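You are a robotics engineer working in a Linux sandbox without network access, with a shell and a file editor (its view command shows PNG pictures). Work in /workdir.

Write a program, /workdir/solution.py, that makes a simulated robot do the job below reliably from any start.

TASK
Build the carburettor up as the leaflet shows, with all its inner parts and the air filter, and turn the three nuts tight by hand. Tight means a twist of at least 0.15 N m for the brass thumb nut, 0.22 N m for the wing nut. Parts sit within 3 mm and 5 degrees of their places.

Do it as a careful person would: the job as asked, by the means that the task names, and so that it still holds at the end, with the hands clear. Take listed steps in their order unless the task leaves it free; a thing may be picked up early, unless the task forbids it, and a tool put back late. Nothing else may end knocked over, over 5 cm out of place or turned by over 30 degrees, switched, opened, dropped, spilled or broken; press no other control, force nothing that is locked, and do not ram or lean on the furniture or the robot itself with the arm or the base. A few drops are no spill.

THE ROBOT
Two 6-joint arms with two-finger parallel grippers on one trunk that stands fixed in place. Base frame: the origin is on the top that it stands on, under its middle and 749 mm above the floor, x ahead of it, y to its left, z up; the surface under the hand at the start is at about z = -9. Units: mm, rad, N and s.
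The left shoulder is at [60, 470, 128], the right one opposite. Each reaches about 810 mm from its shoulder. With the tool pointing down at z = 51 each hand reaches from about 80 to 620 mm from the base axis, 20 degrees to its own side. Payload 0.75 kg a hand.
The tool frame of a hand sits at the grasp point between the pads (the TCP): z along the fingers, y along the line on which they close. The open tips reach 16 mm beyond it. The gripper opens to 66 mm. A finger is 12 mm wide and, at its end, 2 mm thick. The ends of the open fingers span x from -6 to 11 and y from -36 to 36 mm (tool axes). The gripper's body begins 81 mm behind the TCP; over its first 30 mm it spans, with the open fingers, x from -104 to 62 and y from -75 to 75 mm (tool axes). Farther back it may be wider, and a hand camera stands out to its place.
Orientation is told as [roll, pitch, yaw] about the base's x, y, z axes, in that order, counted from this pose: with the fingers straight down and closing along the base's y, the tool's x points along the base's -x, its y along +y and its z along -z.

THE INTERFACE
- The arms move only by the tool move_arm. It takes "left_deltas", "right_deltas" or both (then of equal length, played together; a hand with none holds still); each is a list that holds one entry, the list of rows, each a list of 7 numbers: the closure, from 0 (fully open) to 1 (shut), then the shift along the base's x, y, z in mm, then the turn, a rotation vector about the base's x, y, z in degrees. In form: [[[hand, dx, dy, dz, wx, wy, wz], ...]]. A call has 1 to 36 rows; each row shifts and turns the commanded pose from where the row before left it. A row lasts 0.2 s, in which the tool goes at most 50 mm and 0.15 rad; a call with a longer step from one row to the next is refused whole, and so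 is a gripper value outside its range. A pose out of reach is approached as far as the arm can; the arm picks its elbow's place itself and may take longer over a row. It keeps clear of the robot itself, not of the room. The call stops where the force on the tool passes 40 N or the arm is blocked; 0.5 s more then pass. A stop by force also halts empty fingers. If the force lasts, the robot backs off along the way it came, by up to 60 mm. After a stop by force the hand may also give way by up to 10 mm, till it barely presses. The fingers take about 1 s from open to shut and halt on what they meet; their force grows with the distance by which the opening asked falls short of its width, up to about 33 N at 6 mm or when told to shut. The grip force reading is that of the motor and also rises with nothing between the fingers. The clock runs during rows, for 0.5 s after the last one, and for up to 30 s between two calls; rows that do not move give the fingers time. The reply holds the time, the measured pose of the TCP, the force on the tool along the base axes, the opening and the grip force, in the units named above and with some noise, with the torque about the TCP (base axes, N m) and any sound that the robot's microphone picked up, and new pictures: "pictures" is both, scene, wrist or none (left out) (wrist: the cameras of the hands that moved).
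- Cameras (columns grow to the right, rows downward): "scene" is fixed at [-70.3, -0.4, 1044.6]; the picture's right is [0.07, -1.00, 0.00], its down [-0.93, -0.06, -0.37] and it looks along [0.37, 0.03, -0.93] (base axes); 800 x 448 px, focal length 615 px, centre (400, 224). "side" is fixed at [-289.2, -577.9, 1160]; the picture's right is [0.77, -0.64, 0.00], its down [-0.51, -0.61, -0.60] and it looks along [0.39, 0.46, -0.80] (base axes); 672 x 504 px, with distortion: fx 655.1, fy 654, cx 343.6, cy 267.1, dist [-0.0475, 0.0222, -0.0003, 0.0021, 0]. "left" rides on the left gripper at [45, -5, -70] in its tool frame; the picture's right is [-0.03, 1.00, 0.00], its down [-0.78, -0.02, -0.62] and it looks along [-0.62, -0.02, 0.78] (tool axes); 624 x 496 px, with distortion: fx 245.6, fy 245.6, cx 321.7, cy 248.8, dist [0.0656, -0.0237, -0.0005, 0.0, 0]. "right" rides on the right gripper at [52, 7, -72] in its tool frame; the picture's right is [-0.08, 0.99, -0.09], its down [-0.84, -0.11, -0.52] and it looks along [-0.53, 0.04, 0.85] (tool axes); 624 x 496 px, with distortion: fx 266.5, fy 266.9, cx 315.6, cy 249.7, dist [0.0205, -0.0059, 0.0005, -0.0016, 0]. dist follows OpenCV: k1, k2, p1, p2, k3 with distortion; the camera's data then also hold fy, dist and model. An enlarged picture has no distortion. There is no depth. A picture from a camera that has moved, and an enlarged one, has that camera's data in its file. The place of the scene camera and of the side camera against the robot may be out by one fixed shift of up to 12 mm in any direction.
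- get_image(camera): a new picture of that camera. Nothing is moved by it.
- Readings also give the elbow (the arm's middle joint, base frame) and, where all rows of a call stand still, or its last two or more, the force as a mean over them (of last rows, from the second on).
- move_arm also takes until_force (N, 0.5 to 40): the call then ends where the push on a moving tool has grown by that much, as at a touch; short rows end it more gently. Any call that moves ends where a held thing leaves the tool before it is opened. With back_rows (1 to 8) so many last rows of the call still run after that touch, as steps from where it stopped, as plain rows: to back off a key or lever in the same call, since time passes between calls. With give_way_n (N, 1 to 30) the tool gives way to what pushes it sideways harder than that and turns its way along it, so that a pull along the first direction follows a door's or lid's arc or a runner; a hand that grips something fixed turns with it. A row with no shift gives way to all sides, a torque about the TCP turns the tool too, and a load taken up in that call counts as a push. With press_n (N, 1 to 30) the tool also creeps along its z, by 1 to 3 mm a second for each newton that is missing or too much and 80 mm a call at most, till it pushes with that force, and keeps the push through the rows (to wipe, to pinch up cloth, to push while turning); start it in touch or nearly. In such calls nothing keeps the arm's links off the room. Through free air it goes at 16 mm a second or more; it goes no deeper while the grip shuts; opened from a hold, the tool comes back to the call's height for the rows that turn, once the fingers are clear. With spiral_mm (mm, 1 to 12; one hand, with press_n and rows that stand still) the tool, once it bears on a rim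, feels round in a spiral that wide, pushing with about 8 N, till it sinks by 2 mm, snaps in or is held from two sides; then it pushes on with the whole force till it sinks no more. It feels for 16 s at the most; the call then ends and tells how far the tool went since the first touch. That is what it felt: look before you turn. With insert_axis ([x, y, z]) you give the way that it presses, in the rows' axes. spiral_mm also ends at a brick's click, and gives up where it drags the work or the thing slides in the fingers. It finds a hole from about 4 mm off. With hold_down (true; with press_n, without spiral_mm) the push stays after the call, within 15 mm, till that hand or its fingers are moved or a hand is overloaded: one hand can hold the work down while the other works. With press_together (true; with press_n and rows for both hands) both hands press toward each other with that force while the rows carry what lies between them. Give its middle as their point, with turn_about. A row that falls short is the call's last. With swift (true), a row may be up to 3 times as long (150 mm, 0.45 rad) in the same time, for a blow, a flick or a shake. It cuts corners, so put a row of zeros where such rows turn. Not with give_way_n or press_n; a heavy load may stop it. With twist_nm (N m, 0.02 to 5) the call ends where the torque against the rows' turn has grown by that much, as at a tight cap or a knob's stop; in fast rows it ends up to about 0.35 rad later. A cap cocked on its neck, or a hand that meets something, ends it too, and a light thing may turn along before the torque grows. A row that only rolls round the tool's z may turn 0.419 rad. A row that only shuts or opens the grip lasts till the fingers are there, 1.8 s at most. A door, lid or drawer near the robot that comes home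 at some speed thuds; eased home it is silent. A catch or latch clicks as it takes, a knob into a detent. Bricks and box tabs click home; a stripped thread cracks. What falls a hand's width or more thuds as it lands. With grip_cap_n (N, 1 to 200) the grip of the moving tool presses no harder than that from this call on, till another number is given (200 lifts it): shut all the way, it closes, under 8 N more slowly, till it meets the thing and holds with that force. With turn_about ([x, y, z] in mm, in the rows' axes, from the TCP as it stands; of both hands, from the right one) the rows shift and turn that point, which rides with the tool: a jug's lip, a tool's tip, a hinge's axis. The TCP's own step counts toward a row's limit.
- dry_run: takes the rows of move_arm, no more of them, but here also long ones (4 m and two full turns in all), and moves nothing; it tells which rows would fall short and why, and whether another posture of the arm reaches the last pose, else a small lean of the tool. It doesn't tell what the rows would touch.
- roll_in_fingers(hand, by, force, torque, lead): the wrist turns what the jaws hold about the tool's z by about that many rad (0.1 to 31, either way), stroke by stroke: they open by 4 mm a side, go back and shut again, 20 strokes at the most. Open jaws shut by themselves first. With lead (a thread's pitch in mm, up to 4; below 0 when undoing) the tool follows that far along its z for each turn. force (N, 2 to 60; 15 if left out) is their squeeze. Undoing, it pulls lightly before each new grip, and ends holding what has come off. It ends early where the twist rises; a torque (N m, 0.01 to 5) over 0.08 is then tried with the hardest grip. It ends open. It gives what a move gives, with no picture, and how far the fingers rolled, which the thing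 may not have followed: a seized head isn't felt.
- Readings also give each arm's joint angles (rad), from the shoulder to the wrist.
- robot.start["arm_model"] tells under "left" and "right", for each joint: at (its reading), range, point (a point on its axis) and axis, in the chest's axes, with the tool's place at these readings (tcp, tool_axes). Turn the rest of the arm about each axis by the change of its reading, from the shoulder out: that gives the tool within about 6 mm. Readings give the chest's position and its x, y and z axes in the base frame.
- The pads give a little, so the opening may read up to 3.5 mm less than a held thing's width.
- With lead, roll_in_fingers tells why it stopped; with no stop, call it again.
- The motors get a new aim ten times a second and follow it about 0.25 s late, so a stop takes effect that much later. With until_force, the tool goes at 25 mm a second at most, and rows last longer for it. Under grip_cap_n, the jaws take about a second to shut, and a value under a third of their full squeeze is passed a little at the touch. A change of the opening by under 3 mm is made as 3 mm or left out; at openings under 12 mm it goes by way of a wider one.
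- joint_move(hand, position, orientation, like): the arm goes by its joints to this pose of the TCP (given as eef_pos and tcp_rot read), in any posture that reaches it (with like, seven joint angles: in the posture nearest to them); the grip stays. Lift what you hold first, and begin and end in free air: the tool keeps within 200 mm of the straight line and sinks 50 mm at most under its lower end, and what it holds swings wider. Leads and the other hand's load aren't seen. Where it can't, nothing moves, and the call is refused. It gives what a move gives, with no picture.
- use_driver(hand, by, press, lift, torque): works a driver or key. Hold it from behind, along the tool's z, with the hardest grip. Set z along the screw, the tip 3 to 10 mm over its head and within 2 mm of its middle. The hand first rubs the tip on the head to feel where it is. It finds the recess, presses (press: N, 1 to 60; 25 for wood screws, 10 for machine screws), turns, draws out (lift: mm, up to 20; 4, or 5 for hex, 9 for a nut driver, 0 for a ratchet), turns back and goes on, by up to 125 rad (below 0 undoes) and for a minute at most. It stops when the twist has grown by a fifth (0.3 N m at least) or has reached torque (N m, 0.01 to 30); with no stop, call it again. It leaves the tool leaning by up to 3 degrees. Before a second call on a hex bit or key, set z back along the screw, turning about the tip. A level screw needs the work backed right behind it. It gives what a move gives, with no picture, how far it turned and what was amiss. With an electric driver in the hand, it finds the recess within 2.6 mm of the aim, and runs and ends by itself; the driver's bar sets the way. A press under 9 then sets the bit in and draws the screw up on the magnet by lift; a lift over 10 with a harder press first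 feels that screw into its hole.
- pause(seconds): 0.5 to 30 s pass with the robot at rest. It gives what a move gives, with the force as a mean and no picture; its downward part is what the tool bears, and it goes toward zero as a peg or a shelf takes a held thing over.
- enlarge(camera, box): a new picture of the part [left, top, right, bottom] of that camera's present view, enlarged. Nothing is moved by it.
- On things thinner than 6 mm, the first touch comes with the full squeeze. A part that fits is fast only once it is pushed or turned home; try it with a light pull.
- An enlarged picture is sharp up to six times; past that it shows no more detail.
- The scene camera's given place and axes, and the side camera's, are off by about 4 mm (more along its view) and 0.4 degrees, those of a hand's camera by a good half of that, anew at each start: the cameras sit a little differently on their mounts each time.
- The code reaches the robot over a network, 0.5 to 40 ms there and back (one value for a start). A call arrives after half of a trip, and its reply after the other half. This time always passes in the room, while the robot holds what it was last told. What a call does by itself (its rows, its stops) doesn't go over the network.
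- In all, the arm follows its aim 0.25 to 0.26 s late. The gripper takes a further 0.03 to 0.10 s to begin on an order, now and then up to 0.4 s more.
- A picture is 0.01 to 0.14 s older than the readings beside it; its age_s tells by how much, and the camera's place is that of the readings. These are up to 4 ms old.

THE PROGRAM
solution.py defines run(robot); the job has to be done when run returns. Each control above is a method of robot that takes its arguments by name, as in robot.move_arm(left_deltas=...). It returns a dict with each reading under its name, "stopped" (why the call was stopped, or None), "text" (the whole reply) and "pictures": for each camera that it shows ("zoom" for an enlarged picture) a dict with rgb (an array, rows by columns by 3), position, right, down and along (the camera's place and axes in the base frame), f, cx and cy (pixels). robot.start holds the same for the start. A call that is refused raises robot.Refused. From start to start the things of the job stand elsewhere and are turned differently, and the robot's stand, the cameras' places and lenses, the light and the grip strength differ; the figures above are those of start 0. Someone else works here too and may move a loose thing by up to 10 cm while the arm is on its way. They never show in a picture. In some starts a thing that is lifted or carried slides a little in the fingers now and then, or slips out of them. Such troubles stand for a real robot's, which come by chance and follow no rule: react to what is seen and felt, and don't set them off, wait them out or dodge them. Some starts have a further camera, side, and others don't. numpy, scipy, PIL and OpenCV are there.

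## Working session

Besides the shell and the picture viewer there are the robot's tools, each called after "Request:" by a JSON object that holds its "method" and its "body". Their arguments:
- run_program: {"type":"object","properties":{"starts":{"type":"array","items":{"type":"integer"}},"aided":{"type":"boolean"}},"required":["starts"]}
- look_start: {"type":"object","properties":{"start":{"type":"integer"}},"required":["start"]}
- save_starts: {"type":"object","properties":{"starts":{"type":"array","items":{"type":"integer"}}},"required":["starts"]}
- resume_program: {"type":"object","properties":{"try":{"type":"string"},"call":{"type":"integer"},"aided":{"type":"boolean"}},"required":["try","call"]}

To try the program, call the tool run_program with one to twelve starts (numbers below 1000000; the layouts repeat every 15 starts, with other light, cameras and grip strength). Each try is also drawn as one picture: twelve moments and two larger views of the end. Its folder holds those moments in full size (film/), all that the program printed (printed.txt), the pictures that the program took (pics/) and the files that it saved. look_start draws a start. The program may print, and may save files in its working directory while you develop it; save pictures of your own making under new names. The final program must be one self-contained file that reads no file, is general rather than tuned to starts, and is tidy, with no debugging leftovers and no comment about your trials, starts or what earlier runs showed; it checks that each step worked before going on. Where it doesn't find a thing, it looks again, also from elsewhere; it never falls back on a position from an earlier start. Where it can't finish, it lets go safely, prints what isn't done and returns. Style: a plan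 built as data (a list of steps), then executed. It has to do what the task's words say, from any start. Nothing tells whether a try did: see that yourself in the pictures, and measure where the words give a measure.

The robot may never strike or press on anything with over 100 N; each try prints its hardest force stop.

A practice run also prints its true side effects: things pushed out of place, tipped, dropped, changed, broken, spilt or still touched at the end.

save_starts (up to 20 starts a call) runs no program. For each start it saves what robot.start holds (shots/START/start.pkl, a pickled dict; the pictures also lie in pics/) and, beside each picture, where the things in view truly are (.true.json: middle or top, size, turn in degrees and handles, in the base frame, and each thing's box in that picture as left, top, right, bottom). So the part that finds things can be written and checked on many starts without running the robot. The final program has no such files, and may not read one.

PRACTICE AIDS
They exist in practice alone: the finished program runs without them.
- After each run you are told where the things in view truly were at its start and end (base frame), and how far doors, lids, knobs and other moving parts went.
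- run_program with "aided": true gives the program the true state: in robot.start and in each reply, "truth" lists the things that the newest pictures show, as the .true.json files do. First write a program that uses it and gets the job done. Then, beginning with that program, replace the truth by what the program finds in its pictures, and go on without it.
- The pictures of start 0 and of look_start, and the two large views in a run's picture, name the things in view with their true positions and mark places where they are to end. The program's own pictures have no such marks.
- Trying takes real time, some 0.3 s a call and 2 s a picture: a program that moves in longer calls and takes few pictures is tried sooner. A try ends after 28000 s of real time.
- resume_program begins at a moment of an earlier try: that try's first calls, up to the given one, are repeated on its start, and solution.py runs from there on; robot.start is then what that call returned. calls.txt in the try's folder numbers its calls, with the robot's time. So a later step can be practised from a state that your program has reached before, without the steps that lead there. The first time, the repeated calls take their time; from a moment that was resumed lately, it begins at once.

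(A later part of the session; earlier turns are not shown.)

```bash
cd /workdir && cat src/80_job*
```

```text
# ---------------------------------------------------------------------------------------------
# The job: taking each part and seating it
# ---------------------------------------------------------------------------------------------

TRIES = 6
TRIES = 3  #D
SEEN = 0.38
THREAD_START = 4.0
WRIST_END = 2.7


@dataclass
class Step:
    """A part, its seat on another part, and how deep it goes in from where it begins to enter.

    A sunk part drops out of sight into a narrow well.
    """
    kind: Kind
    on: Kind
    seat: np.ndarray
    depth: float
    sunk: bool = False


def correction(kind, goal, frame):
    """The least change that makes a part at frame look as it would at goal."""
    lean = turn_between(frame[:3, 2], goal[:3, 2])
    spin = yaw_of(inverse(nudged(frame, np.r_[0, 0, 0, lean])) @ goal)
    spin = 0 if kind.turns == ROUND else wrap(spin * kind.turns) / kind.turns
    return np.r_[goal[:3, 3] - frame[:3, 3], lean + spin * goal[:3, 2]]


class Job(Scout):
    def __init__(self, robot):
        super().__init__(robot)
        self.last_seen, self.has_fallen = None, False

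    def lose(self, thing, fallen=True):
        """Notes that a part is no longer where it was."""
        self.bench.loose = [one for one in self.bench.loose if one is not thing]
        self.last_seen, self.has_fallen = thing.frame, fallen

    def width(self, grip):
        return grip.width * self.bench.scale

    def height(self, step, frame):
        return frame[2, 3] - self.bench.seat(step)[2, 3]

    def still_holds(self, arm):
        arm.read(self.robot.pause(seconds=1.5))
        return arm.holds(self.width(arm.load.grip))

    # Taking a part

    def find(self, step):
        """A loose part for the step: the one that went astray, else the one that is best known."""
        bench = self.bench
        near, self.last_seen = self.last_seen, None
        known = sorted((one for one in bench.loose if one.kind is step.kind), key=attrgetter("likeness"))
        while near is None and known:
            thing = known.pop()
            if thing.likeness > SURE or self.confirm(thing):
                return thing
            bench.loose.remove(thing)
        thing = self.search(step, near, fallen=near is not None and self.has_fallen)
        bench.loose.append(replace(thing, likeness=IN_USE))
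        return bench.loose[-1]

    def inspect(self, arm, thing, radius):
        """Measures a loose thing with a hand's camera, and tells whether it is there."""
        bench, solid = self.bench, self.bench.solid(thing.kind)
        picture = bench.look(arm.side, bench.middle(thing), solid.radius + radius + 8)
        others = [(bench.solid(one.kind), one.frame) for one in bench.loose if one.kind is RACK]
        frames = spun(thing.frame, thing.kind, min(0.8, 0.6 * radius / solid.radius))
        lean = max(0.02, 0.6 / solid.radius)
        found = locate(solid, frames, [picture], radius, [radius, radius, 1.5, lean, lean, 0.3],
                       others + [bench.assembly], step=max(1.0, radius / 10))
        dbg_pic(picture, [(solid, found.frame)], f"inspect {thing.kind.name} {found.support:.2f} {difference(found.frame, thing.frame) * [1, 1, 1, 57, 57, 57]}")  #D
        if found.support > 0.4:
            thing.frame = found.frame
        return found.support > 0.4

    def pick(self, thing, arm, grip, tool):
        bench, kind = self.bench, thing.kind
        width, hover = self.width(grip), hover_height(bench, thing, tool)
        bench.failed_grasps.append(tool)
        arm.closure = max(0.0, 1 - (width + 30) / WIDE_OPEN)
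        self.go(arm, above(arm, tool, hover + 25), tool)
        for radius, height in (12, hover - 8), (3, 0):
            before = thing.frame
            if not self.inspect(arm, thing, radius):
                self.lose(thing, fallen=thing.likeness == IN_USE)
                raise Mishap(f"the {kind.name} is not where it was")
            tool = nudged(before, correction(kind, thing.frame, before)) @ inverse(before) @ tool
            if height and clearance(bench, bench.things(), [above(arm, tool, height)], arm.gap) > 3:
                arm.settle(above(arm, tool, height), 1.5)
        arm.open_to(opening(bench, thing, grip, [tool, above(arm, tool, hover / 2)])[1])
        arm.settle(tool, 0.5)
        dbg("  at grip", arm.side, apply(inverse(arm.tool), tool[:3, 3]), level=2)  #D
        bench.loose.remove(thing)
        arm.load = Thing(kind, inverse(arm.tool) @ thing.frame, grip=grip)
        arm.shut(kind.squeeze)
        dbg("  shut", arm.gap, "of", width)  #D
        if not arm.holds(width):
            raise Mishap(f"the fingers missed the {kind.name}")
        arm.slide(above(arm, arm.tool, 25 if thing.frame[2, 3] < bench.level + 30 else 40))
        bench.failed_grasps.clear()

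    def put_down(self, arm, places):
        """Sets the held part on the bench, at the best of these places."""
        bench, load = self.bench, arm.load
        tool = plan_stopover(bench, places, arm, load.grip, inverse(load.frame))[1]
        if tool is None:
            raise Mishap(f"there is no place to put the {load.kind.name} down")
        dbg("  put down at", tool[:3, 3], "lean", lean_of(tool @ load.frame) / DEG, "hand", lean_of(tool @ FINGERS_DOWN) / DEG)  #D
        self.go(arm, raised(tool, 40), tool)
        arm.slide(raised(tool, 12))
        arm.slide(raised(tool, -2), CREEP, free=False)
        thing = Thing(load.kind, arm.tool @ load.frame, IN_USE)
        if lean_of(thing.frame) < 5 * DEG:
            thing.frame = upright(*thing.frame[:2, 3], bench.level, yaw_of(thing.frame))
            bench.loose.append(thing)
        else:
            self.lose(thing)
        self.let_go(arm)

    def let_go(self, arm):
        load, arm.load = arm.load, None
        height = hover_height(self.bench, Thing(load.kind, arm.tool @ load.frame), arm.tool)
        arm.relax()
        arm.open_to(max(self.width(load.grip), arm.gap) + RELEASE)
        arm.rise(height)
        arm.open_to(WIDE_OPEN)

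    def fetch(self, step):
        """Gets the step's part into a hand that can seat it, if need be by way of the bench.

        Returns that arm, or None if the part turns out to have fallen into its seat.
        """
        bench, seating = self.bench, partial(plan_place, self.bench, step)
        for _ in range(4):
            arm, places = next((one for one in bench.arms.values() if one.load), None), None
            if not arm:
                thing = self.find(step)
                if not step.kind.twist and self.sits(step, thing):
                    return None
                plan = plan_grasp(bench, thing, seating)[1]
                if not plan:
                    places = stopovers(bench, step, toppled=lean_of(thing.frame) > 0.3)
                    plan = plan_grasp(bench, thing, partial(plan_stopover, bench, places))[1]
                if not plan:
                    self.lose(thing)
                    break
                arm = plan[0]
                self.pick(thing, *plan)
                dbg_drop(self, arm, step, "lift")  #D
            if arm.load.likeness and seating(arm, arm.load.grip, inverse(arm.load.frame))[0] < NEVER:
                return arm
            self.put_down(arm, places or stopovers(bench, step, toppled=arm.load.frame[2, 2] > -0.85))
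        raise Mishap(f"no hand can bring the {step.kind.name} to its seat")

    # Seating a part

    def post_watcher(self, arm, point, tools):
        """Has the other hand look at the point from the side, clear of these poses of the tool."""
        bench, watcher = self.bench, self.bench.other(arm)
        obstacles = bench.obstacles(watcher) + [(BULK, tool) for tool in tools]
        heading = heading_to(watcher.side, point)
        options = [(abs(turn) + back / 100 + up / 100 - tilt, viewpoint(point, heading + turn, back, up, tilt))
                   for turn in (0, 0.3, -0.3, 0.6, -0.6) for back in (250, 280, 310, 350)
                   for up in (120, 160) for tilt in (0.1, 0.35, 0.6)]
        ahead = apply(inverse(bench.camera_frame(watcher.side)), point)
        if norm(ahead[:2]) < 0.3 * ahead[2] and ahead[2] < 380:
            options.append((0, watcher.tool))
        cost, tool = cheapest([(cost + strain(watcher.side, tool), tool) for cost, tool in options],
                              lambda tool: crowding(clearance(bench, obstacles, [tool], WIDE_OPEN) - 20, 20))
        dbg("  watcher", cost, tool[:3, 3] if cost < NEVER else "", level=2)  #D
        with suppress(Mishap):
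            if cost < NEVER:
                if norm(difference(tool, watcher.tool)) > 1:
                    watcher.closure = 0.0
                    travel(bench, watcher, tool)
                return [arm.side, watcher.side]
        self.park(watcher)
        return [arm.side] + bench.fixed

    def measure_load(self, arm, cameras, radius):
        """Where the held part is, from pictures that show it together with the body."""
        bench, load = self.bench, arm.load
        solid, frame = bench.solid(load.kind), arm.tool @ load.frame
        if not arm.holds(self.width(load.grip)):
            raise Mishap(f"the {load.kind.name} has left the fingers")
        pictures = bench.looks_at_body(cameras, frame[:3, 3], solid.radius + 25, [(solid, frame)])
        frame = arm.tool @ load.frame
        found = locate(solid, spun(frame, load.kind, 1.6 * radius / solid.radius), pictures, radius,
                       [radius] * 3 + [0.015 * radius] * 2 + [0.1], [bench.assembly], rise=radius, step=0.7)
        if found.support < 0.45:
            swung = [arm.tool @ pose((3, 0, 12), (0, angle, 0)) @ pose((-3, 0, -12)) @ load.frame
                     for angle, in lattice((0.4, 0.1))]
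            found = max(found, locate(solid, swung, pictures, 10, [10] * 3 + [0.1] * 3, [bench.assembly], rise=12),
                        key=attrgetter("support"))
        for picture in pictures: dbg_pic(picture, [(solid, found.frame), bench.assembly], f"load {found.support:.2f} {difference(found.frame, frame) * [1, 1, 1, 57, 57, 57]}", level=2)  #D
        if found.support < 0.33:
            load.likeness = 0
            raise Mishap(f"the {load.kind.name} is not in the fingers as it was")
        load.frame, load.likeness = inverse(arm.tool) @ found.frame, found.support
        return found.frame

    def line_up(self, arm, cameras, step, aside):
        """Brings the held part just above its seat. Small corrections are damped more each time."""
        bench, kind = self.bench, step.kind
        for attempt in range(8):
            frame = self.measure_load(arm, cameras, 2 if attempt else 5)
            change = correction(kind, upright(*aside, step.depth * bench.scale + 4) @ bench.seat(step), frame)
            change[5] *= not kind.twist
            dbg("  line up", change * [1, 1, 1, 57, 57, 57], "support", arm.load.likeness, "aside", aside)  #D
            off = norm(change[:2]) + abs(change[5]) * bench.solid(kind).radius / kind.turns ** 2
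            error = max(off, abs(change[2]) / 5, 15 * norm(change[3:5]))
            gain = 1 if error > 2 else 1 / (1 + 0.4 * attempt)
            if gain * error < 0.3:
                break
            tool = nudged(frame, gain * change) @ inverse(arm.load.frame)
            if norm(change[3:]) > 0.1 and strain(arm.side, tool) == NEVER:
                raise Mishap(f"the {kind.name} has turned in the fingers")
            arm.settle(tool, 0.25)

    def lower(self, arm, cameras, step):
        """Lowers the part into its seat as far as the fingers can follow. Tells whether it went in."""
        bench, load, kind = self.bench, arm.load, step.kind
        depth = step.depth * bench.scale
        tool = raised(arm.tool, -self.height(step, arm.tool @ load.frame))
        end = release_height(bench, [bench.assembly], tool, self.width(load.grip) + RELEASE)[0]
        enough = min(max(end + 3, depth - 5 if end > 6 else 0), depth - 2.3)
        for height in sorted({max(end, depth - 8), end}, reverse=True):
            left = arm.slide(raised(tool, height), CREEP, free=False)
            dbg("  down to", height, "left", left * [1, 1, 1, 57, 57, 57])  #D
            if left[2] < -4:
                break
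        height = self.height(step, self.measure_load(arm, cameras, 4))
        dbg("  height", height, "enough", enough, load.likeness)  #D
        if height > enough and kind.squeeze == FIRM:
            if kind.push and height < depth - 1:
                arm.push(raised(arm.tool, -height), kind.push)
            else:
                arm.feel_for_hole()
            height = self.height(step, self.measure_load(arm, cameras, 4))
            dbg("  height after press", height, load.likeness, correction(kind, arm.tool @ load.frame, bench.seat(step)) * [1, 1, 1, 57, 57, 57])  #D
        if height > enough:
            arm.rise(depth + 6 - height, CREEP, free=False)
        return height <= enough

    def insert(self, arm, step):
        """Brings the held part into its seat. Returns the cameras that look on."""
        bench, load = self.bench, arm.load
        seat = plan_place(bench, step, arm, load.grip, inverse(load.frame))[1]
        tool, depth = seat @ inverse(load.frame), step.depth * bench.scale
        tools = all_ways(tool, 8 if step.kind.twist else 1) + [raised(tool, depth + 40)]
        self.go(arm, raised(tool, depth + 35), *tools)
        cameras = self.post_watcher(arm, raised(seat, depth)[:3, 3], tools)
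        try:
            arm.slide(raised(tool, depth + 16))
            dbg_drop(self, arm, step, "seat")  #D
            aside = np.zeros(2)
            for _ in range(4):
                if step.kind.twist:
                    arm.roll(-WRIST_END - arm.joints[5])
                self.line_up(arm, cameras, step, aside)
                if (self.start_nut if step.kind.twist else self.lower)(arm, cameras, step):
                    return cameras
                # Caught on the rim of a hole, a part leans towards the hole.
                lean = (arm.tool @ load.frame)[:2, 2]
                if step.seat[2, 3] < 0 and norm(lean) > 0.05:
                    aside += 0.5 * unit(lean)
        except Mishap:
            if self.still_holds(arm):
                raise
            print(f"The {step.kind.name} has slipped out over its seat.")
            return cameras
        load.likeness = 0
        raise Mishap(f"the {step.kind.name} does not go in")

    def measure_seat(self, cameras, step, frames):
        """The part near these poses over its seat, and how it is off that seat."""
        bench, solid, seat = self.bench, self.bench.solid(step.kind), self.bench.seat(step)
        pictures = bench.looks_at_body(cameras, raised(seat, step.depth)[:3, 3], solid.radius + 25, [(solid, seat)])
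        found = max(locate(solid, frames, pictures, 1, [1, 1, 5, 0.05, 0.05, 0.1], [bench.assembly]),
                    fit(solid, bench.seat(step), pictures, [0.5, 0.5, 1, 0.03, 0.03, 0.1], 1, [bench.assembly]),
                    key=attrgetter("support"))
        off = correction(step.kind, found.frame, bench.seat(step))
        for picture in pictures: dbg_pic(picture, [(solid, found.frame)], f"seat {found.support:.2f} {off * [1, 1, 1, 57, 57, 57]}", level=1 + (picture is not pictures[0]))  #D
        return found, off

    def push_home(self, arm, kind, frame, height):
        """Presses on the top of a part with the tips of the shut fingers."""
        top = apply(frame, (0, 0, self.bench.solid(kind).skin[:, 2].max() + 4))
        start = arm.tool
        arm.shut(kind.squeeze)
        arm.settle(pose(top - apply(start, FINGERTIP)) @ start, 0.7)
        arm.push(raised(arm.tool, -4 - height), kind.push)
        arm.slide(start)
        arm.open_to(WIDE_OPEN)

    def sits(self, step, thing):
        """Tells whether the thing is in the step's seat. If so, it is part of the assembly from now on."""
        bench, seat = self.bench, self.bench.seat(step)
        off = correction(step.kind, thing.frame, seat)
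        most = (3.5, 12, 15 * DEG) if step.sunk else (3.5, 2.6, 4.5 * DEG)
        if np.greater((norm(off[:2]), abs(off[2]), norm(off[3:5 + (step.kind.turns == 1)])), most).any():
            return False
        frame = inverse(bench.body) @ nudged(seat, off * (1, 1, 0, 0, 0, 1))
        bench.seated.append((step.kind, scaled(frame, 1 / bench.scale)))
        bench.loose = [one for one in bench.loose if one is not thing]
        return True

    def check_seat(self, arm, cameras, step, guided):
        """Raises a Mishap unless the part is seen to sit, or was guided into a well and has sunk."""
        kind, seat = step.kind, self.bench.seat(step)
        turns = ways_round(kind, 0.25) if kind.turns > 1 else [pose()]
        frames = [raised(seat, z) @ turn for z in np.arange(0, step.depth + 2, 2) for turn in turns]
        found, off = self.measure_seat(cameras, step, frames)
        for _ in range(2):
            if kind.push and found.support > SEEN and (off[2] > 1.2 or norm(off[3:5]) > 3 * DEG):
                self.push_home(arm, kind, found.frame, off[2])
                found, off = self.measure_seat(cameras, step, frames)
        if step.sunk and guided and found.support < 0.6:
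            found = Fit(seat, 1.0)
        if found.support < SEEN or not self.sits(step, Thing(kind, found.frame)):
            self.lose(Thing(kind, raised(seat, step.depth + 15)))
            raise Mishap(f"the {kind.name} is not seen in its seat")

    # Turning a nut

    def start_nut(self, arm, cameras, step):
        """Sets the nut on its stud and gives it a first turn. A light pull tells whether it took."""
        top = step.depth * self.bench.scale
        arm.rise(top - THREAD_START - 3 - self.height(step, arm.tool @ arm.load.frame), CREEP, free=False)
        height = self.height(step, self.measure_load(arm, cameras, 3))
        if height > top - 1.2:
            arm.feel_for_hole()
            arm.rise(-3, CREEP, free=False)
            height = self.height(step, self.measure_load(arm, cameras, 4))
        dbg("  on the stud", height - top, arm.load.likeness)  #D
        self.stroke(arm, step.kind.twist)
        arm.rise(7, CREEP, free=False)
        took = self.height(step, self.measure_load(arm, cameras, 5)) < min(height + 2, top - 1)
        dbg("  pulled", took, self.height(step, arm.tool @ arm.load.frame) - top, arm.load.likeness)  #D
        if not took:
            arm.rise(5, CREEP, free=False)
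        return took

    def stroke(self, arm, twist):
        """Turns the held nut as far as the wrist goes. Tells whether it took the twist."""
        torque = arm.roll(WRIST_END - arm.joints[5], 0.2, twist_nm=0.12)
        start = arm.tool
        dbg("  stroke", apply(inverse(self.bench.body), apply(arm.tool, (0, 0, 16))), arm.joints[5], arm.gap, "%.3f" % torque)  #D
        for _ in range(14):
            if arm.joints[5] > WRIST_END - 0.05 or norm(difference(arm.tool, start)[:2]) > 2:
                break
            torque = max(torque, arm.roll(0.06))
            dbg("    twist %.3f" % torque, arm.joints[5], difference(arm.tool, start)[:3], arm.gap)  #D
            if torque > twist + 0.09:
                break
        return torque > twist + 0.05

    def regrip(self, arm, cameras, step):
        """Lets the nut go, winds the wrist back and takes the nut again. Returns its height."""
        bench, load, kind = self.bench, arm.load, step.kind
        nut, seat = arm.tool @ load.frame, bench.seat(step)
        arm.relax()
        arm.open_to(2 * bench.solid(kind).skin[:, 0].max() + 11)
        arm.rise(7)
        arm.roll((WRIST_END + arm.joints[5]) % (2 * np.pi / kind.turns) - WRIST_END - arm.joints[5])
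        nut = upright(*seat[:2, 3], np.clip(nut[2, 3], seat[2, 3], seat[2, 3] + step.depth), yaw_of(nut))
        frames = [raised(nut, z) @ turn for z in (-3, -1.5, 0, 1.5, 3) for turn in ways_round(kind, 0.25)]
        found, off = self.measure_seat(cameras, step, frames)
        if found.support > SEEN:
            nut = upright(*seat[:2, 3], max(found.frame[2, 3], seat[2, 3]), yaw_of(found.frame))
        tools = [way @ next(holds(kind, bench.scale))[2] for way in all_ways(nut, kind.turns)]
        tool = min(tools, key=lambda one: (joints_for(arm.side, one)[5] + WRIST_END) % (2 * np.pi))
        arm.roll(arm.joints_at(tool)[5] - arm.joints[5])
        arm.settle(tool, 0.6)
        load.frame = inverse(arm.tool) @ nut
        arm.shut(FIRM)
        if not arm.holds(self.width(load.grip)):
            raise Mishap(f"the fingers missed the {kind.name}")
        return nut[2, 3] - seat[2, 3]

    def tighten(self, arm, cameras, step):
        """Runs the nut down its stud and turns it tight. One that binds early is first backed off."""
        mishaps = 0
        for _ in range(30):
            try:
                height = self.regrip(arm, cameras, step)
            except Mishap as mishap:
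                dbg("MISHAP", mishap)  #D
                mishaps += 1
                if mishaps > 3:
                    raise mishap
                continue
            if self.stroke(arm, step.kind.twist):
                if height < 3.5:
                    return
                arm.roll(-WRIST_END - arm.joints[5], 0.2)
        raise Mishap(f"the {step.kind.name} does not get tight")

    # The steps

    def recover(self):
        """After a mishap: notes a part that has left the fingers, and frees that hand."""
        for arm in self.bench.arms.values():
            if arm.load and not self.still_holds(arm):
                self.lose(Thing(arm.load.kind, arm.tool @ arm.load.frame))
                dbg("  lost at", self.last_seen[:3, 3], arm.gap)  #D
                with suppress(Mishap):
                    self.let_go(arm)

    def carry_out(self, step):
        """Tells whether the step could be done."""
        for _ in range(TRIES):
            try:
                if arm := self.fetch(step):
                    cameras = self.insert(arm, step)
                    if step.kind.twist:
                        self.tighten(arm, cameras, step)
                    guided = arm.holds(self.width(arm.load.grip))
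                    self.let_go(arm)
                    self.check_seat(arm, cameras, step, guided)
                return True
            except Mishap as mishap:
                print(f"Trouble: {mishap}.")
                dbg("MISHAP", mishap)  #D
                if isinstance(mishap, Missing):
                    break
                self.recover()
        return False

    def clear_hands(self):
        """Stands a part that is still held on the bench, and takes both hands away."""
        bench = self.bench
        for arm in sorted(bench.arms.values(), key=lambda one: not one.load):
            with suppress(Mishap):
                if arm.load:
                    spots = bench.free_spots(bench.solid(arm.load.kind).radius + 10)
                    self.put_down(arm, [(norm(spot - arm.tool[:3, 3]), Thing(arm.load.kind, pose(spot, bench.body[:3, :3])))
                                        for spot in spots])
                self.park(arm)
```

```bash
cd /workdir && cat src/75_scout* src/90_plan* src/25_parts*
```

```text
# ---------------------------------------------------------------------------------------------
# Scouting: moving the hands about to find the body and the parts
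# ---------------------------------------------------------------------------------------------

PARKED = {"left": upright(300, 660, 290, 0.6) @ FINGERS_DOWN, "right": upright(300, -640, 290, -0.6) @ FINGERS_DOWN}
TRACED = 0.52
CALIBRATION_VIEWS = [(0, 130, 200, 0.3), (0, 45, 190, 0), (1.3, 45, 180, 0), (-1.3, 45, 180, 0), (0.7, 130, 150, 0.45)]


class Scout:
    def __init__(self, robot):
        self.robot, self.bench = robot, Bench(robot)

    def park(self, arm):
        if norm(difference(PARKED[arm.side], arm.tool)) > 40:
            travel(self.bench, arm, PARKED[arm.side])

    def go(self, arm, goal, *later):
        """Takes an arm to the goal. The other one makes way for that, and for these later poses."""
        bench, other = self.bench, self.bench.other(arm)
        route = plan_route(bench, arm, goal)
        tools = [raised(tool, 30) for tool in (goal, *later)]
        if route[0] < 0 or clearance(bench, [(BULK, other.tool)], tools, WIDE_OPEN, arm.load) < 30:
            self.park(other)
            route = None
        travel(bench, arm, goal, route)

    def get_ready(self):
        bench = self.bench
        for arm in bench.arms.values():
            arm.follow(joint_path(arm.side, [arm.joints, lifted(arm.side, arm.joints, 290, 0),
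                                             joints_for(arm.side, PARKED[arm.side])]), careful=False)
            arm.fix_aim()
        pictures = {camera: bench.overview(camera) for camera in bench.fixed}
        if not bench.find_body(pictures.values()):
            raise Missing("the carburettor's body is not in sight")
        for camera in bench.fixed:
            bench.look_at_body(camera, bench.body[:3, 3], 100, doubt=12)
        bench.find_leaflet(pictures.values())
        for arm in bench.arms.values():
            self.calibrate(arm)
            self.park(arm)
        dbg("calibrated", bench.body[:3, 3], yaw_of(bench.body) / DEG, "scale", 100 * bench.scale, "level", bench.level, len(bench.calibration.sightings), *[bench.calibration.value(s + " joints") / DEG for s in SHOULDERS])  #D
        for camera, picture in pictures.items():
            picture.frame = bench.camera_frame(camera)
        bench.find_leaflet(pictures.values())
        bench.take_stock(list(pictures.values()))

    def calibrate(self, arm):
        """Looks at the body from several sides, and at the fingers against it."""
        bench, fingers = self.bench, 0
        arm.open_to(WIDE_OPEN)
        for k, (turn, back, up, tilt) in enumerate(CALIBRATION_VIEWS):
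            point = bench.body[:3, 3]
            heading = heading_to(arm.side, point)
            tools = [upright(*point, heading) @ pose(turn=(0, -lean, 0)) @ viewpoint((0, 0, 0), turn, back, up, tilt)
                     for lean in np.arange(0, 0.9, 0.1)]
            tools = [tool for tool in tools if strain(arm.side, tool) < 3
                     and clearance(bench, bench.obstacles(arm), [tool], WIDE_OPEN) > 25]
            with suppress(Mishap):
                for tool in tools[:1]:
                    travel(bench, arm, tool)
                    bench.look_at_body(arm.side, point, 110 if k < 2 else 85, doubt=(18, 12, 8, 5, 5)[k])
                    if fingers < 2:
                        fingers += bench.look_at_fingers(arm)
        if not any(one.camera == arm.side for one in bench.calibration.sightings):
            raise Mishap(f"the {arm.side} hand's camera does not see the body")

    def hover(self, point, distance, turn=0.0):
        """Brings a free hand's camera to look down at the point from this far. Returns that arm."""
        bench = self.bench
        options = [(arm, viewpoint(point, heading_to(arm.side, point) + turn + extra,
                                   distance * np.sin(0.38 + tilt), distance * np.cos(0.38 + tilt), tilt),
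                    4 * abs(tilt) + abs(extra))
                   for arm in bench.arms.values() if not arm.load
                   for extra in (0, 0.7, -0.7, 1.5, -1.5, 2.4, -2.4) for tilt in (0, 0.25, 0.5, -0.3)]
        cost, best = cheapest(
            [(cost + strain(arm.side, tool), (arm, tool)) for arm, tool, cost in options],
            lambda one: crowding(clearance(bench, bench.things(), [one[1]], WIDE_OPEN) - 15, 20))
        with suppress(Mishap):
            if cost < NEVER:
                arm, tool = best
                arm.closure = 0.0
                self.go(arm, tool)
                return arm
        return None

    def views(self, near):
        """Pictures to search in: around the point, from the fixed cameras, then all over the bench."""
        bench = self.bench
        first = [] if near is None else [(np.r_[near[:2], bench.level], turn) for turn in (0, 1.2)]
        sweep = sorted(at_height(lattice((150, 150), (450, 150)) + (270, 0), bench.level),
                       key=lambda point: point[1] if near is None else norm(point - near))
        for point, turn in first + [(None, 0)] + [(point, 0) for point in sweep]:
            if point is None:
                for arm in bench.arms.values():
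                    self.park(arm)
                yield [bench.overview(camera) for camera in bench.fixed]
            elif arm := self.hover(point, 270, turn):
                yield [bench.look(arm.side, point, 140)]

    def confirm(self, thing):
        """Looks closely at what may be a part, and corrects its pose and likeness."""
        bench, radius = self.bench, self.bench.solid(thing.kind).radius
        point = bench.middle(thing)
        arm = self.hover(point, 160 + radius) or self.hover(point, 270)
        if not arm:
            return False
        picture = bench.look(arm.side, point, radius + 45)
        area = at_height(lattice((25, 1.5), (25, 1.5)) + point[:2], bench.level)
        thing.likeness, thing.frame = max(candidates(picture, thing.kind, bench.scale, area, 3),
                                          key=itemgetter(0), default=(0, thing.frame))
        dbg_pic(picture, [(bench.solid(thing.kind), thing.frame)], f"confirm {thing.kind.name} {thing.likeness:.2f} {thing.frame[:3, 3]}")  #D
        return thing.likeness > 0.45

    def trace(self, step, frame):
        """Looks from three sides for the step's part, fallen from this pose. Returns the likeliest find."""
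        bench, pictures, solid = self.bench, [], self.bench.solid(step.kind)
        point = apply(frame, solid.middle)
        point[2] = (point[2] + bench.level) / 2
        for turn in 1.4, -1.4, 0:
            arm = self.hover(point, 240, turn)
            if arm and norm(point - bench.body[:3, 3]) < 90:
                pictures += bench.looks_at_body([arm.side], point, 125, [(solid, bench.seat(step))], pieces=2)
            elif arm:
                pictures.append(bench.look(arm.side, point, 125, pieces=2))
        if not pictures:
            return Thing(step.kind, frame, 0.0)
        dbg_trace(self, step, frame, pictures)  #D
        thing = bench.fallen(step.kind, frame, pictures, bench.seat(step))
        for picture in pictures: dbg_pic(picture, [(bench.solid(step.kind), thing.frame)], f"trace {thing.likeness:.2f} {bench.middle(thing)} lean {lean_of(thing.frame) / DEG:.0f}", level=1 + (picture is not pictures[-1]))  #D
        return thing

    def search(self, step, frame, fallen):
        """Looks for the step's part, last seen at this pose if at all. It may stand upright or lie anyhow."""
        bench, kind, points = self.bench, step.kind, []
        finds = [self.trace(step, frame) if fallen else Thing(kind, frame, 0.0)]
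        for pictures in self.views(None if frame is None else frame[:3, 3]) if finds[0].likeness < TRACED else ():
            areas = [bench.free_area(picture) for picture in pictures]
            found = bench.survey(pictures, kind, areas)
            for picture in pictures: dbg_pic(picture, [(bench.solid(kind), t.frame) for t in found], f"search {[round(t.likeness, 2) for t in found]} {bench.blots(picture, bench.free_area(picture), kind).round()}")  #D
            for thing in found[:3]:
                if self.confirm(thing):
                    return thing
            for point in np.concatenate([bench.blots(*view, kind) for view in zip(pictures, areas)]):
                if all(norm(point - one) > 50 for one in points):
                    points.append(point)
                    finds.append(self.trace(step, pose(point)))
                    if finds[-1].likeness >= TRACED:
                        return finds[-1]
        thing = max(finds, key=attrgetter("likeness"))
        if thing.likeness > 0.38:
            return thing
        raise Missing(f"the {kind.name} is nowhere to be seen")


PLAN = [
    Step(CHOKE, on=BODY, seat=upright(23, -25, -26), depth=26),
    Step(CHOKE, on=BODY, seat=upright(-23, -25, -26), depth=26),
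    Step(BOOSTER, on=BODY, seat=upright(23, -25, -1), depth=5),
    Step(BOOSTER, on=BODY, seat=upright(-23, -25, -1), depth=5),
    Step(EMULSION, on=BODY, seat=upright(12, 1, -25.3), depth=25.3),
    Step(EMULSION, on=BODY, seat=upright(-12, 1, -25.3), depth=25.3),
    Step(SPRING, on=BODY, seat=upright(53, -9, -26), depth=26, sunk=True),
    Step(PLUNGER, on=BODY, seat=upright(53, -9, -10), depth=10),
    Step(STRAINER, on=BODY, seat=upright(-53, -9, -25.6), depth=25.6),
    Step(FLOAT, on=BODY, seat=upright(0, 29, -26), depth=26),
    Step(GASKET, on=BODY, seat=upright(0, 0, 0), depth=25.7),
    Step(COVER, on=BODY, seat=upright(0, 0, 1.6), depth=24.1),
    Step(THUMB_NUT, on=BODY, seat=upright(57, 34, 13.5), depth=12.2),
    Step(THUMB_NUT, on=BODY, seat=upright(-57, 34, 13.5), depth=12.2),
    Step(FILTER, on=COVER, seat=upright(0, -25, 17), depth=5),
    Step(LID, on=COVER, seat=upright(0, -25, 50.5), depth=25.7),
    Step(WING_NUT, on=COVER, seat=upright(0, -25, 67.3), depth=8.9),
]


def run(robot):
    job, steps = Job(robot), list(PLAN)
    if dbg_resume(job): Job.get_ready = lambda self: None  #D
    steps = steps[FIRST:]  #D
    try:
        job.get_ready()
        while steps:
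            if dbg_step(job, steps[0]): return  #D
            if not job.carry_out(steps[0]):
                if DROPS: dbg("FAILED"); job.clear_hands(); job.last_seen = None; steps.pop(0); continue  #D
                break
            steps.pop(0)
        job.clear_hands()
    except Mishap as mishap:
        print(f"Trouble: {mishap}.")
    print("Not done: " + ", ".join(step.kind.name for step in steps) + "." if steps else "The carburettor is built up.")
    dbg("RESULT", len(steps), "left")  #D
# ---------------------------------------------------------------------------------------------
# The parts, at scale 1: z up from the foot (the body: from its top face), x along the body
# ---------------------------------------------------------------------------------------------

ROUND = 24
FIRM = 200.0


@dataclass
class Grip:
    """Where the fingertips hold a part. They close along its y, turned by roll and by yaw."""
    width: float
    z: float
    x: float = 0.0
    y: float = 0.0
    yaw: float = 0.0
    roll: float = 0.0
    room: float = 7.0
    cost: float = 0.0


@dataclass(eq=False)
class Kind:
    """A kind of part.

    turns: how many ways round it looks the same. mark: a round feature to search for first.
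    sway: how far it may lean after a fall. push and twist: what it takes to make it fast.
    """
    name: str
    colours: str
    prisms: list
    grips: list = ()
    turns: int = ROUND
    mark: list = None
    mark_play: float = 3.0
    twin_marks: bool = False
    levels: tuple = (0,)
    sway: float = np.pi
    squeeze: float = FIRM
    push: float = 0.0
    twist: float = 0.0
    weight: float = 0.03


def end_on(length):
    """A grip on the two ends of a part that lies on its side."""
    return Grip(length, length / 2, y=2.5, roll=np.pi / 2, room=5, cost=20)


ALONG_X, ALONG_Y = (0, np.pi / 2, 0), (np.pi / 2, 0, 0)
DECK, CHAMBER, HORN = Outline(69, 49, 8), Outline(38.1, 15.1, y=29), upright(y=-25)

BODY = Kind("body", "grey", [
    Prism(-30, 0, DECK, (*pair(18.15, 23, -25), *pair(8.4, 53, -9), *pair(4.3, 12, 1), CHAMBER), blind=True),
    *[Prism(0, 25.7, stud) for stud in pair(2.95, 57, 34)], Prism(-72, -66, Outline(79, 61))],
    turns=1, mark=[Prism(0, 0, circle(18.15, 23, -25))], mark_play=4, twin_marks=True, levels=(72,))
CHOKE = Kind("choke tube", "grey", [tube(0, 30.3, 17.75, 14.2, 0.75)], [Grip(35.2, 22), end_on(30)], sway=1.6)
BOOSTER = Kind("booster venturi", "brass", [
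    tube(5, 15.2, 17.6, 13, 0.65), tube(1.6, 14.9, 6, 3.9), tube(0, 5, 12.9, 11.5),
    *[Prism(11, 13.4, Outline(3.3, 1.1, x=9.5), frame=upright(yaw=k * 120 * DEG)) for k in range(3)]],
    [Grip(35.2, 8), end_on(15)], turns=3, mark=[tube(5, 15, 17.6, 13)])
EMULSION = Kind("emulsion tube", "brass", [tube(0, 24.9, 4), tube(24.9, 36.3, 6, 0, 0.8)],
                [Grip(12, 29), end_on(36.3)])
SPRING = Kind("pump spring", "grey", [tube(0, 16, 7.5, 6.05)], [Grip(15.5, 11), end_on(16)],
              sway=1.6, squeeze=15)
PLUNGER = Kind("pump plunger", "grey brass", [tube(0, 9.1, 7.6, 0, 0.65), tube(12, 21, 6, 0, 0.65)],
               [Grip(12, 14), end_on(21)], push=13)
STRAINER = Kind("fuel strainer", "white", [tube(0, 25, 7.5), tube(25, 35.6, 7.85)],
                [Grip(15.7, 29), end_on(35.6)], squeeze=12)
FLOAT = Kind("float", "brass", [
    tube(-35.9, 18.5, 13.9, 0, 1.9, pose((0, 0, 15.5), ALONG_X) @ np.diag([1.1, 1, 1, 1])),
    Prism(21.7, 22.8, Outline(7.7, 7.9, x=26.2)), tube(-13.4, 13.4, 1.25, frame=pose((33.9, 0, 23), ALONG_Y))],
    [Grip(27.4, 12, x=-3), *[Grip(28.6, 13, x=-3, y=2 * way, roll=0.7 * way, room=4, cost=20) for way in (-1, 1)]],
    turns=1, mark=[Prism(15, 16, circle(13.9, -9))], mark_play=16, sway=1.7, squeeze=15)
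GASKET = Kind("gasket", "green", [
    Prism(0, 1.6, DECK, (*pair(18.4, 23, -25), *pair(8.75, 53, -9), *pair(6.6, 12, 1),
                         *pair(3.55, 57, 34), CHAMBER))],
    [*[Grip(21, -3, x=x, y=3.4, room=5) for x in (-23, 23)],
     Grip(30.9, -3, x=53.5, y=21, yaw=np.pi / 2, room=5, cost=12)],
    turns=1, mark=[Prism(0, 1.6, circle(18.4, 23, -25))], mark_play=6, twin_marks=True, levels=(11, 0),
    sway=0.5, squeeze=12)
COVER = Kind("top cover", "grey", [
    Prism(0, 11.9, DECK, (*pair(18.8, 23, -25), *pair(9, 53, -9), *pair(3.5, 57, 34))),
    Prism(11.9, 15, Outline(40.4, 18.2, y=28.6)), Prism(11.9, 17, circle(60.8), pair(18.8, 23, 0), frame=HORN),
    tube(17, 22, 44, 42.3, frame=HORN), Prism(17, 35.4, Outline(3, 19.5), frame=HORN),
    tube(34, 76.2, 2.95, 0, 1, HORN)],
    [Grip(39, 25, y=-25), Grip(6, 23, y=-15, yaw=np.pi / 2, cost=0.5)],
    turns=1, mark=[tube(17, 17, 60.8, frame=HORN), tube(22, 22, 43, frame=HORN)], mark_play=5,
    sway=0.5, weight=0.3)
THUMB_NUT = Kind("thumb nut", "brass", [tube(0, 5.4, 6.8, 3.3), tube(5.4, 18.3, 9.85, 3.3)],
                 [Grip(19.4, 9), end_on(18.3)], twist=0.15)
FILTER = Kind("filter element", "orange brass",
              [tube(0, 3.3, 59.5, 45.5), tube(3.3, 33.7, 59.4, 47.4), tube(33.7, 38, 59.5, 45.5)],
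              [Grip(14, 24, y=52.5)], sway=0.6, squeeze=15)
LID = Kind("filter lid", "grey",
           [tube(0, 5, 44), tube(5, 6.2, 62), tube(6.2, 16.9, 18.9, 0, 1.5), tube(16.9, 16.9, 3.8)],
           [Grip(37.4, 9.5)], sway=0.7)
WING_NUT = Kind("wing nut", "grey", [
    tube(0, 9.9, 7.4, 3.35, 0.6),
    *[Prism(-3.5, 3.5, Outline(6.1, 1.45), frame=upright(yaw=yaw) @ pose((10.4, 0, 10), (0, -0.95, 0)))
      for yaw in (0, np.pi)]],
    [Grip(14.8, 3.5), Grip(33.5, 7.5, yaw=np.pi / 2, cost=5)],
    turns=2, mark=[tube(0, 9.9, 7.4, 3.35)], twist=0.22)

RACK_SLOTS = [(EMULSION, upright(-55, 0, 4)), (EMULSION, upright(-19, 0, 4)),
              (SPRING, upright(19, 0, 4)), (PLUNGER, upright(57, 0, 4))]
RACK = Kind("rack", "wood", [
    Prism(0, 4, Outline(81.5, 14.7)),
    Prism(4, 9.7, Outline(72, 14.7), (circle(5, -55), circle(5, -19), circle(8.6, 19), circle(8.8, 57)))],
    turns=1, mark=[tube(9, 10, 12)], mark_play=60)
```

```bash
cd /workdir && cat src/50_arm* && cat build.py
```

```text
# ---------------------------------------------------------------------------------------------
# One arm. Its joints sag, and friction holds each of them until the command leads it by some
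# slack. So moves are planned for the joints, and each command is given the lead that it needs.
# ---------------------------------------------------------------------------------------------

WIDE_OPEN = 66.0
FAST, SLOW, CREEP = 34.0, 8.0, 3.0
DOWN = [0, 0, -1]
STIFFNESS = 1.3
FINGERTIP = np.array([3.4, 0, 16])

# What makes up the lead: usual values and their deviations, in thousandths.
LEAD_TERMS = {
    "aim": ([0] * 6, [3000, 3000, 7000, 12, 12, 8]),
    "rest": ([0, 4, 11.4, 0, 0, 0], [1, 3, 3, 1, 1, 1]),
    "slack": ([2, 14, 7, 2.3, 3.5, 2], [1, 4, 2, 1, 1.2, 1]),
    "sag": ([0, -58, -59, -60, -60, 0], [0, 12, 5, 20, 20, 0]),
    "load": ([0, -40, -60, -150, -150, 0], [0, 30, 40, 100, 100, 0]),
}


class Mishap(Exception):
    """Something did not go as it should; the step may be tried again."""


class Missing(Mishap):
    """A thing is not to be found, from any side."""


class Lead:
    """How far each joint's command has to lead it: a linear model under a Kalman filter."""

    def __init__(self, side):
        usual, deviations = np.array(list(LEAD_TERMS.values())).transpose(1, 0, 2).reshape(2, -1) / 1000
        self.side, self.state, self.spread = side, usual, np.diag(deviations ** 2)

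    def forget_aim(self, doubt):
        """The aim that the robot holds is now known only this well, from 0 (exactly) to 1."""
        self.state[:6] = self.spread[:6] = self.spread[:, :6] = 0
        self.spread[:6, :6] = np.diag(doubt * np.array(LEAD_TERMS["aim"][1]) / 1000) ** 2

    def terms(self, joints, way, weight):
        at_tips, levers = jacobian(self.side, joints), -jacobian(self.side, joints, (0, 0, -100))[2] / 1000
        friction = np.array([1, 0.2 + 2 * abs(levers[1]), 1, 1, 1, 1])
        return np.hstack([np.linalg.pinv(at_tips), np.eye(6), np.diag(way * friction), np.diag(levers),
                          np.diag(-weight * at_tips[2] / 1000)])

    def learn(self, terms, leads, noise, travelled):
        self.spread[6:12, 6:12] += np.eye(6) * 1e-6 * min(0.1 + 3 * travelled, 2)
        expected = terms @ self.spread @ terms.T + np.eye(len(leads)) * noise ** 2
        gain = self.spread @ terms.T @ np.linalg.inv(expected)
        self.state = self.state + gain @ (leads - terms @ self.state)
        self.spread = self.spread - gain @ terms @ self.spread


class Arm:
    def __init__(self, robot, side, calibration):
        self.robot, self.side, self.calibration = robot, side, calibration
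        self.read(robot.start)
        self.aim, self.lead, self.way = read_pose(robot.start, side), Lead(side), np.zeros(6)
        self.closure = float(np.clip(1 - self.gap / WIDE_OPEN, 0, 1))
        self.moment, self.halt, self.load = 0, None, None

    def read(self, reply):
        self.joints = joints_for(self.side, read_pose(reply, self.side))
        self.gap, self.touches = reply[self.side + "_finger_gap"], reply[self.side + "_force"][2] > 16

    def offsets(self, joints):
        return self.calibration.offsets(self.side, joints, self.moment)

    @property
    def tool(self):
        """Where the tool truly is."""
        return tool_at(self.side, self.joints + self.offsets(self.joints))

    def joints_at(self, tool):
        """What the joints read when the tool truly has this pose."""
        joints = joints_for(self.side, tool)
        return joints - self.offsets(joints - self.offsets(joints))

    def after(self, reply, pressed=False):
        """Takes in the reply to a move. After a stop or a press the robot has an aim of its own."""
        self.read(reply)
        self.moment += 1
        dbg_reply(self, reply)  #D
        self.halt = reply["stopped"] or ("out of reach" if "out of reach" in reply["text"] else None)
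        if pressed or self.halt:
            self.lead.forget_aim(1.0)
            self.aim = self.easy_aim(self.joints) if self.halt else read_pose(reply, self.side)
            self.way = np.zeros(6)

    def easy_aim(self, joints):
        """The aim under which the arm rests in this posture and pushes on nothing."""
        return tool_at(self.side, joints + self.lead.terms(joints, np.zeros(6), 0) @ self.lead.state)

    def fix_aim(self):
        """Rows only shift the aim; a move by the joints sets it, so that it is known exactly."""
        angles = Rotation.from_matrix((self.aim @ FINGERS_DOWN)[:3, :3]).as_euler("xyz")
        with suppress(self.robot.Refused):
            reply = self.robot.joint_move(hand=self.side, position=self.aim[:3, 3].tolist(),
                                          orientation=angles.tolist())
            self.lead.forget_aim(0.02)
            self.after(reply)

    def send(self, aims, **options):
        """Commands the aims one after the other, in rows that are short enough."""
        rows, starts = [], []
        for aim in aims:
            change = difference(aim, self.aim)
            rolls = norm(change[:3]) < 0.04 and norm(np.cross(change[3:], aim[:3, 2])) < 0.001
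            for left in range(int(max(norm(change[:3]) / 48, norm(change[3:]) / (0.4 if rolls else 0.145))) + 1, 0, -1):
                shift, turn = (difference(aim, self.aim) / left).reshape(2, 3)
                shift, turn = shift.round(1), turn.round(4)
                rows.append([self.closure, *shift.tolist(), *(turn / DEG).tolist()])
                starts.append(self.aim)
                self.aim = nudged(self.aim, np.r_[shift, turn])
        for first in range(0, len(rows), 36):
            try:
                reply = self.robot.move_arm(**{self.side + "_deltas": [rows[first:first + 36]]}, **options)
            except self.robot.Refused as refusal:
                self.aim = starts[first]
                raise Mishap(f"a move of the {self.side} arm was refused ({refusal})") from refusal
            self.after(reply, "press_n" in options)
            if self.halt:
                break
        return reply

    def follow(self, path, careful=True, free=True):
        """Takes the joints along the path, a row for each entry. A free move touches nothing."""
        command, start, joints, aims = joints_for(self.side, self.aim), self.joints, self.joints, []
        weight, run = self.load.kind.weight if self.load else 0.0, np.zeros(6)
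        for target in path:
            moving = np.abs(target - joints) > 4e-4
            turning = moving & (np.sign(target - joints) != self.way)
            self.way = np.where(moving, np.sign(target - joints), self.way)
            terms = self.lead.terms(target, self.way, weight)
            lead, run = terms @ self.lead.state, run * ~turning + moving * np.abs(target - joints)
            if careful and turning.any():
                aims.append(tool_at(self.side, np.where(moving, joints + lead, command)))
            command, joints = np.where(moving, target + lead, command), np.where(moving, target, joints)
            aims.append(tool_at(self.side, command))
        self.send(aims + aims[-1:])
        if self.halt:
            raise Mishap(f"the {self.side} arm did not get there ({self.halt})")
        dbg("   follow", self.side[0], len(aims), "miss", difference(tool_at(self.side, self.joints), tool_at(self.side, joints))[:3], "q", 1e3 * (joints - self.joints), "way", self.way * (run > 0), "aim", self.lead.state[:6] * [1, 1, 1, 1e3, 1e3, 1e3], level=2)  #D
        dbg_data("follow", self.side, command, self.joints, self.way, run, weight, careful, free, self.lead.state.copy())  #D
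        if free and not self.touches and np.abs(joints - self.joints).max() < 0.08:
            self.lead.learn(terms[run > 0.003], (command - self.joints)[run > 0.003],
                            0.002 if careful else 0.003, norm(joints - start))

    def slide(self, goal, step=SLOW, free=True):
        """Moves the tool in a straight line, by so many mm a row. Returns what is left to go."""
        start = self.tool
        change, offsets = difference(goal, start), self.offsets(self.joints)
        count = int(max(norm(change[:3]), 150 * norm(change[3:])) / step) + 1
        self.follow([joints_for(self.side, nudged(start, change * (k + 1) / count)) - offsets
                     for k in range(count)], free=free)
        return difference(goal, tool_at(self.side, self.joints + offsets))

    def rise(self, height, step=SLOW, free=True):
        return self.slide(raised(self.tool, height), step, free)

    def run_up(self, goal):
        """A change of posture that lifts the tool off the goal and in which every joint takes part."""
        joints = joints_for(self.side, goal)

        def enough(change):
            return np.sign(change + 0.001) * np.maximum(np.abs(change), 0.007)

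        change = enough(joints_for(self.side, raised(goal, 7)) - joints)
        slopes = jacobian(self.side, joints, (0, 0, 25))[:2]
        change[3:5] -= np.linalg.solve(slopes[:, 3:5], slopes @ change)
        return enough(change)

    def settle(self, goal, within):
        """Brings the tool to the goal. Short steps stick, so each try starts afresh from above."""
        target, back = self.joints_at(goal), self.run_up(goal)
        if norm(difference(goal, self.tool)[:3]) > 15:
            self.slide(raised(goal, 7), 1.5 * SLOW)
        for attempt in range(5):
            self.follow([target + share * back for share in (1, 1, 0.66, 0.33, 0)])
            left = difference(tool_at(self.side, target), tool_at(self.side, self.joints))
            if left[2] < -5.5 and self.touches:
                self.rise(25, free=False)
                raise Mishap(f"something is in the way of the {self.side} hand")
            if max(norm(left[:2]), abs(left[2]) / 3) < within * (1 + attempt / 4) or self.touches:
                break
        dbg("  settled", attempt + 1, left[:3], level=2)  #D

    def leeway(self, tools):
        """By how much the robot would let the tool go on towards the arm's foot after these poses."""
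        inward = unit((SHOULDERS[self.side] - tools[-1][:3, 3]) * (1, 1, 0))
        path = [self.joints_at(tool) for tool in tools + [pose(inward * 2 * k) @ tools[-1] for k in range(1, 9)]]
        path = list(np.linspace(self.joints, path[0], 5)[1:-1]) + path
        aims = [self.aim] + [self.easy_aim(joints) for joints in path]
        rows = [[self.closure, *(difference(b, a) / np.repeat([1, DEG], 3)).tolist()] for a, b in zip(aims, aims[1:])]
        try:
            text = self.robot.dry_run(**{self.side + "_deltas": [rows]})["text"]
        except self.robot.Refused:
            return 0
        listed = text.partition("fall short:")[2].partition("(")[0] if "robot's body" in text else ""
        short = map(int, re.findall(r"\d+", listed))
        return 2 * (min((row for row in short if row > 3), default=len(rows) + 1) - len(tools) - 4)

    def feel_for_hole(self):
        """Presses down in a small spiral, and eases off again."""
        self.send([self.aim] * 12, press_n=8, insert_axis=DOWN, spiral_mm=2)
        dbg("  pressed", self.tool[:3, 3])  #D
        if not self.halt:
            self.send([self.aim] * 8, press_n=1, insert_axis=DOWN)

    def push(self, goal, force):
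        """Pushes down to the goal with about this force, and counters the drift of the soft joints."""
        depth = self.tool[2, 3] - goal[2, 3] + force / STIFFNESS
        for down in [2] * int(depth / 2) + [0]:
            drift = difference(goal, self.tool) * (1, 1, 0, 1, 1, 0)
            self.send([nudged(raised(self.aim, -down), drift)])
            dbg("    push", difference(self.tool, goal) * [1, 1, 1, 57, 57, 57], level=2)  #D
            if self.halt:
                break
        self.relax()

    def relax(self):
        self.way = np.zeros(6)
        self.send([self.easy_aim(self.joints)])

    def roll(self, angle, step=0.39, **options):
        """Turns the tool about its own axis. Returns the torque that opposes a clockwise turn."""
        turns = np.linspace(0, angle, int(abs(angle) / step) + 2)[1:]
        reply = self.send([self.aim @ upright(yaw=turn) for turn in turns], **options)
        self.way[5] = 0
        return -self.tool[:3, 2] @ reply[self.side + "_ft_torque"]

    def holds(self, width):
        return width - 4.5 < self.gap < width + 2.5

    def open_to(self, gap):
        self.closure = float(np.clip(1 - gap / WIDE_OPEN, 0, 1))
        self.send([self.aim])

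    def shut(self, squeeze):
        self.closure = 1.0
        self.send([self.aim] * 3, grip_cap_n=squeeze)


#!/usr/bin/env python
"""build.py [first last [run-to-resume]] | final"""
import glob,sys,re
src=''.join(open(f).read() for f in sorted(glob.glob('/workdir/src/[1-9]*.py')))
a=sys.argv[1:]
if a[:1]==['final']:
    src=''.join(l for l in src.splitlines(True) if not l.rstrip().endswith('#D'))
else:
    first,last=(int(a[0]),int(a[1])) if a else (0,16); aims='None'
    if len(a)>2:
        L=open(f'/workdir/runs/{a[2]}/log.txt').read().splitlines()
        k=[i for i,l in enumerate(L) if f'|STEP {first} ' in l][0]
        import os,base64,zlib
        f=f'/workdir/runs/{a[2]}/state{first}.pkl'
        if os.path.exists(f): aims=repr(base64.b64encode(zlib.compress(open(f,'rb').read())).decode())
        n=len(open(f'/workdir/runs/{a[2]}/calls.txt').read().splitlines()); total=int(L[-1].split('|')[1])
        print('resume at call',int(L[k].split('|')[1])+n-total)
    import os; src+=f'\nFIRST, LAST, STATE, DROPS = {first}, {last}, {aims}, {os.environ.get("DROPS",0)}\n'+open('/workdir/dev/debug.py').read()
compile(src,'solution.py','exec'); open('/workdir/solution.py','w').write(src); print(len(src.splitlines()),'lines')
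```

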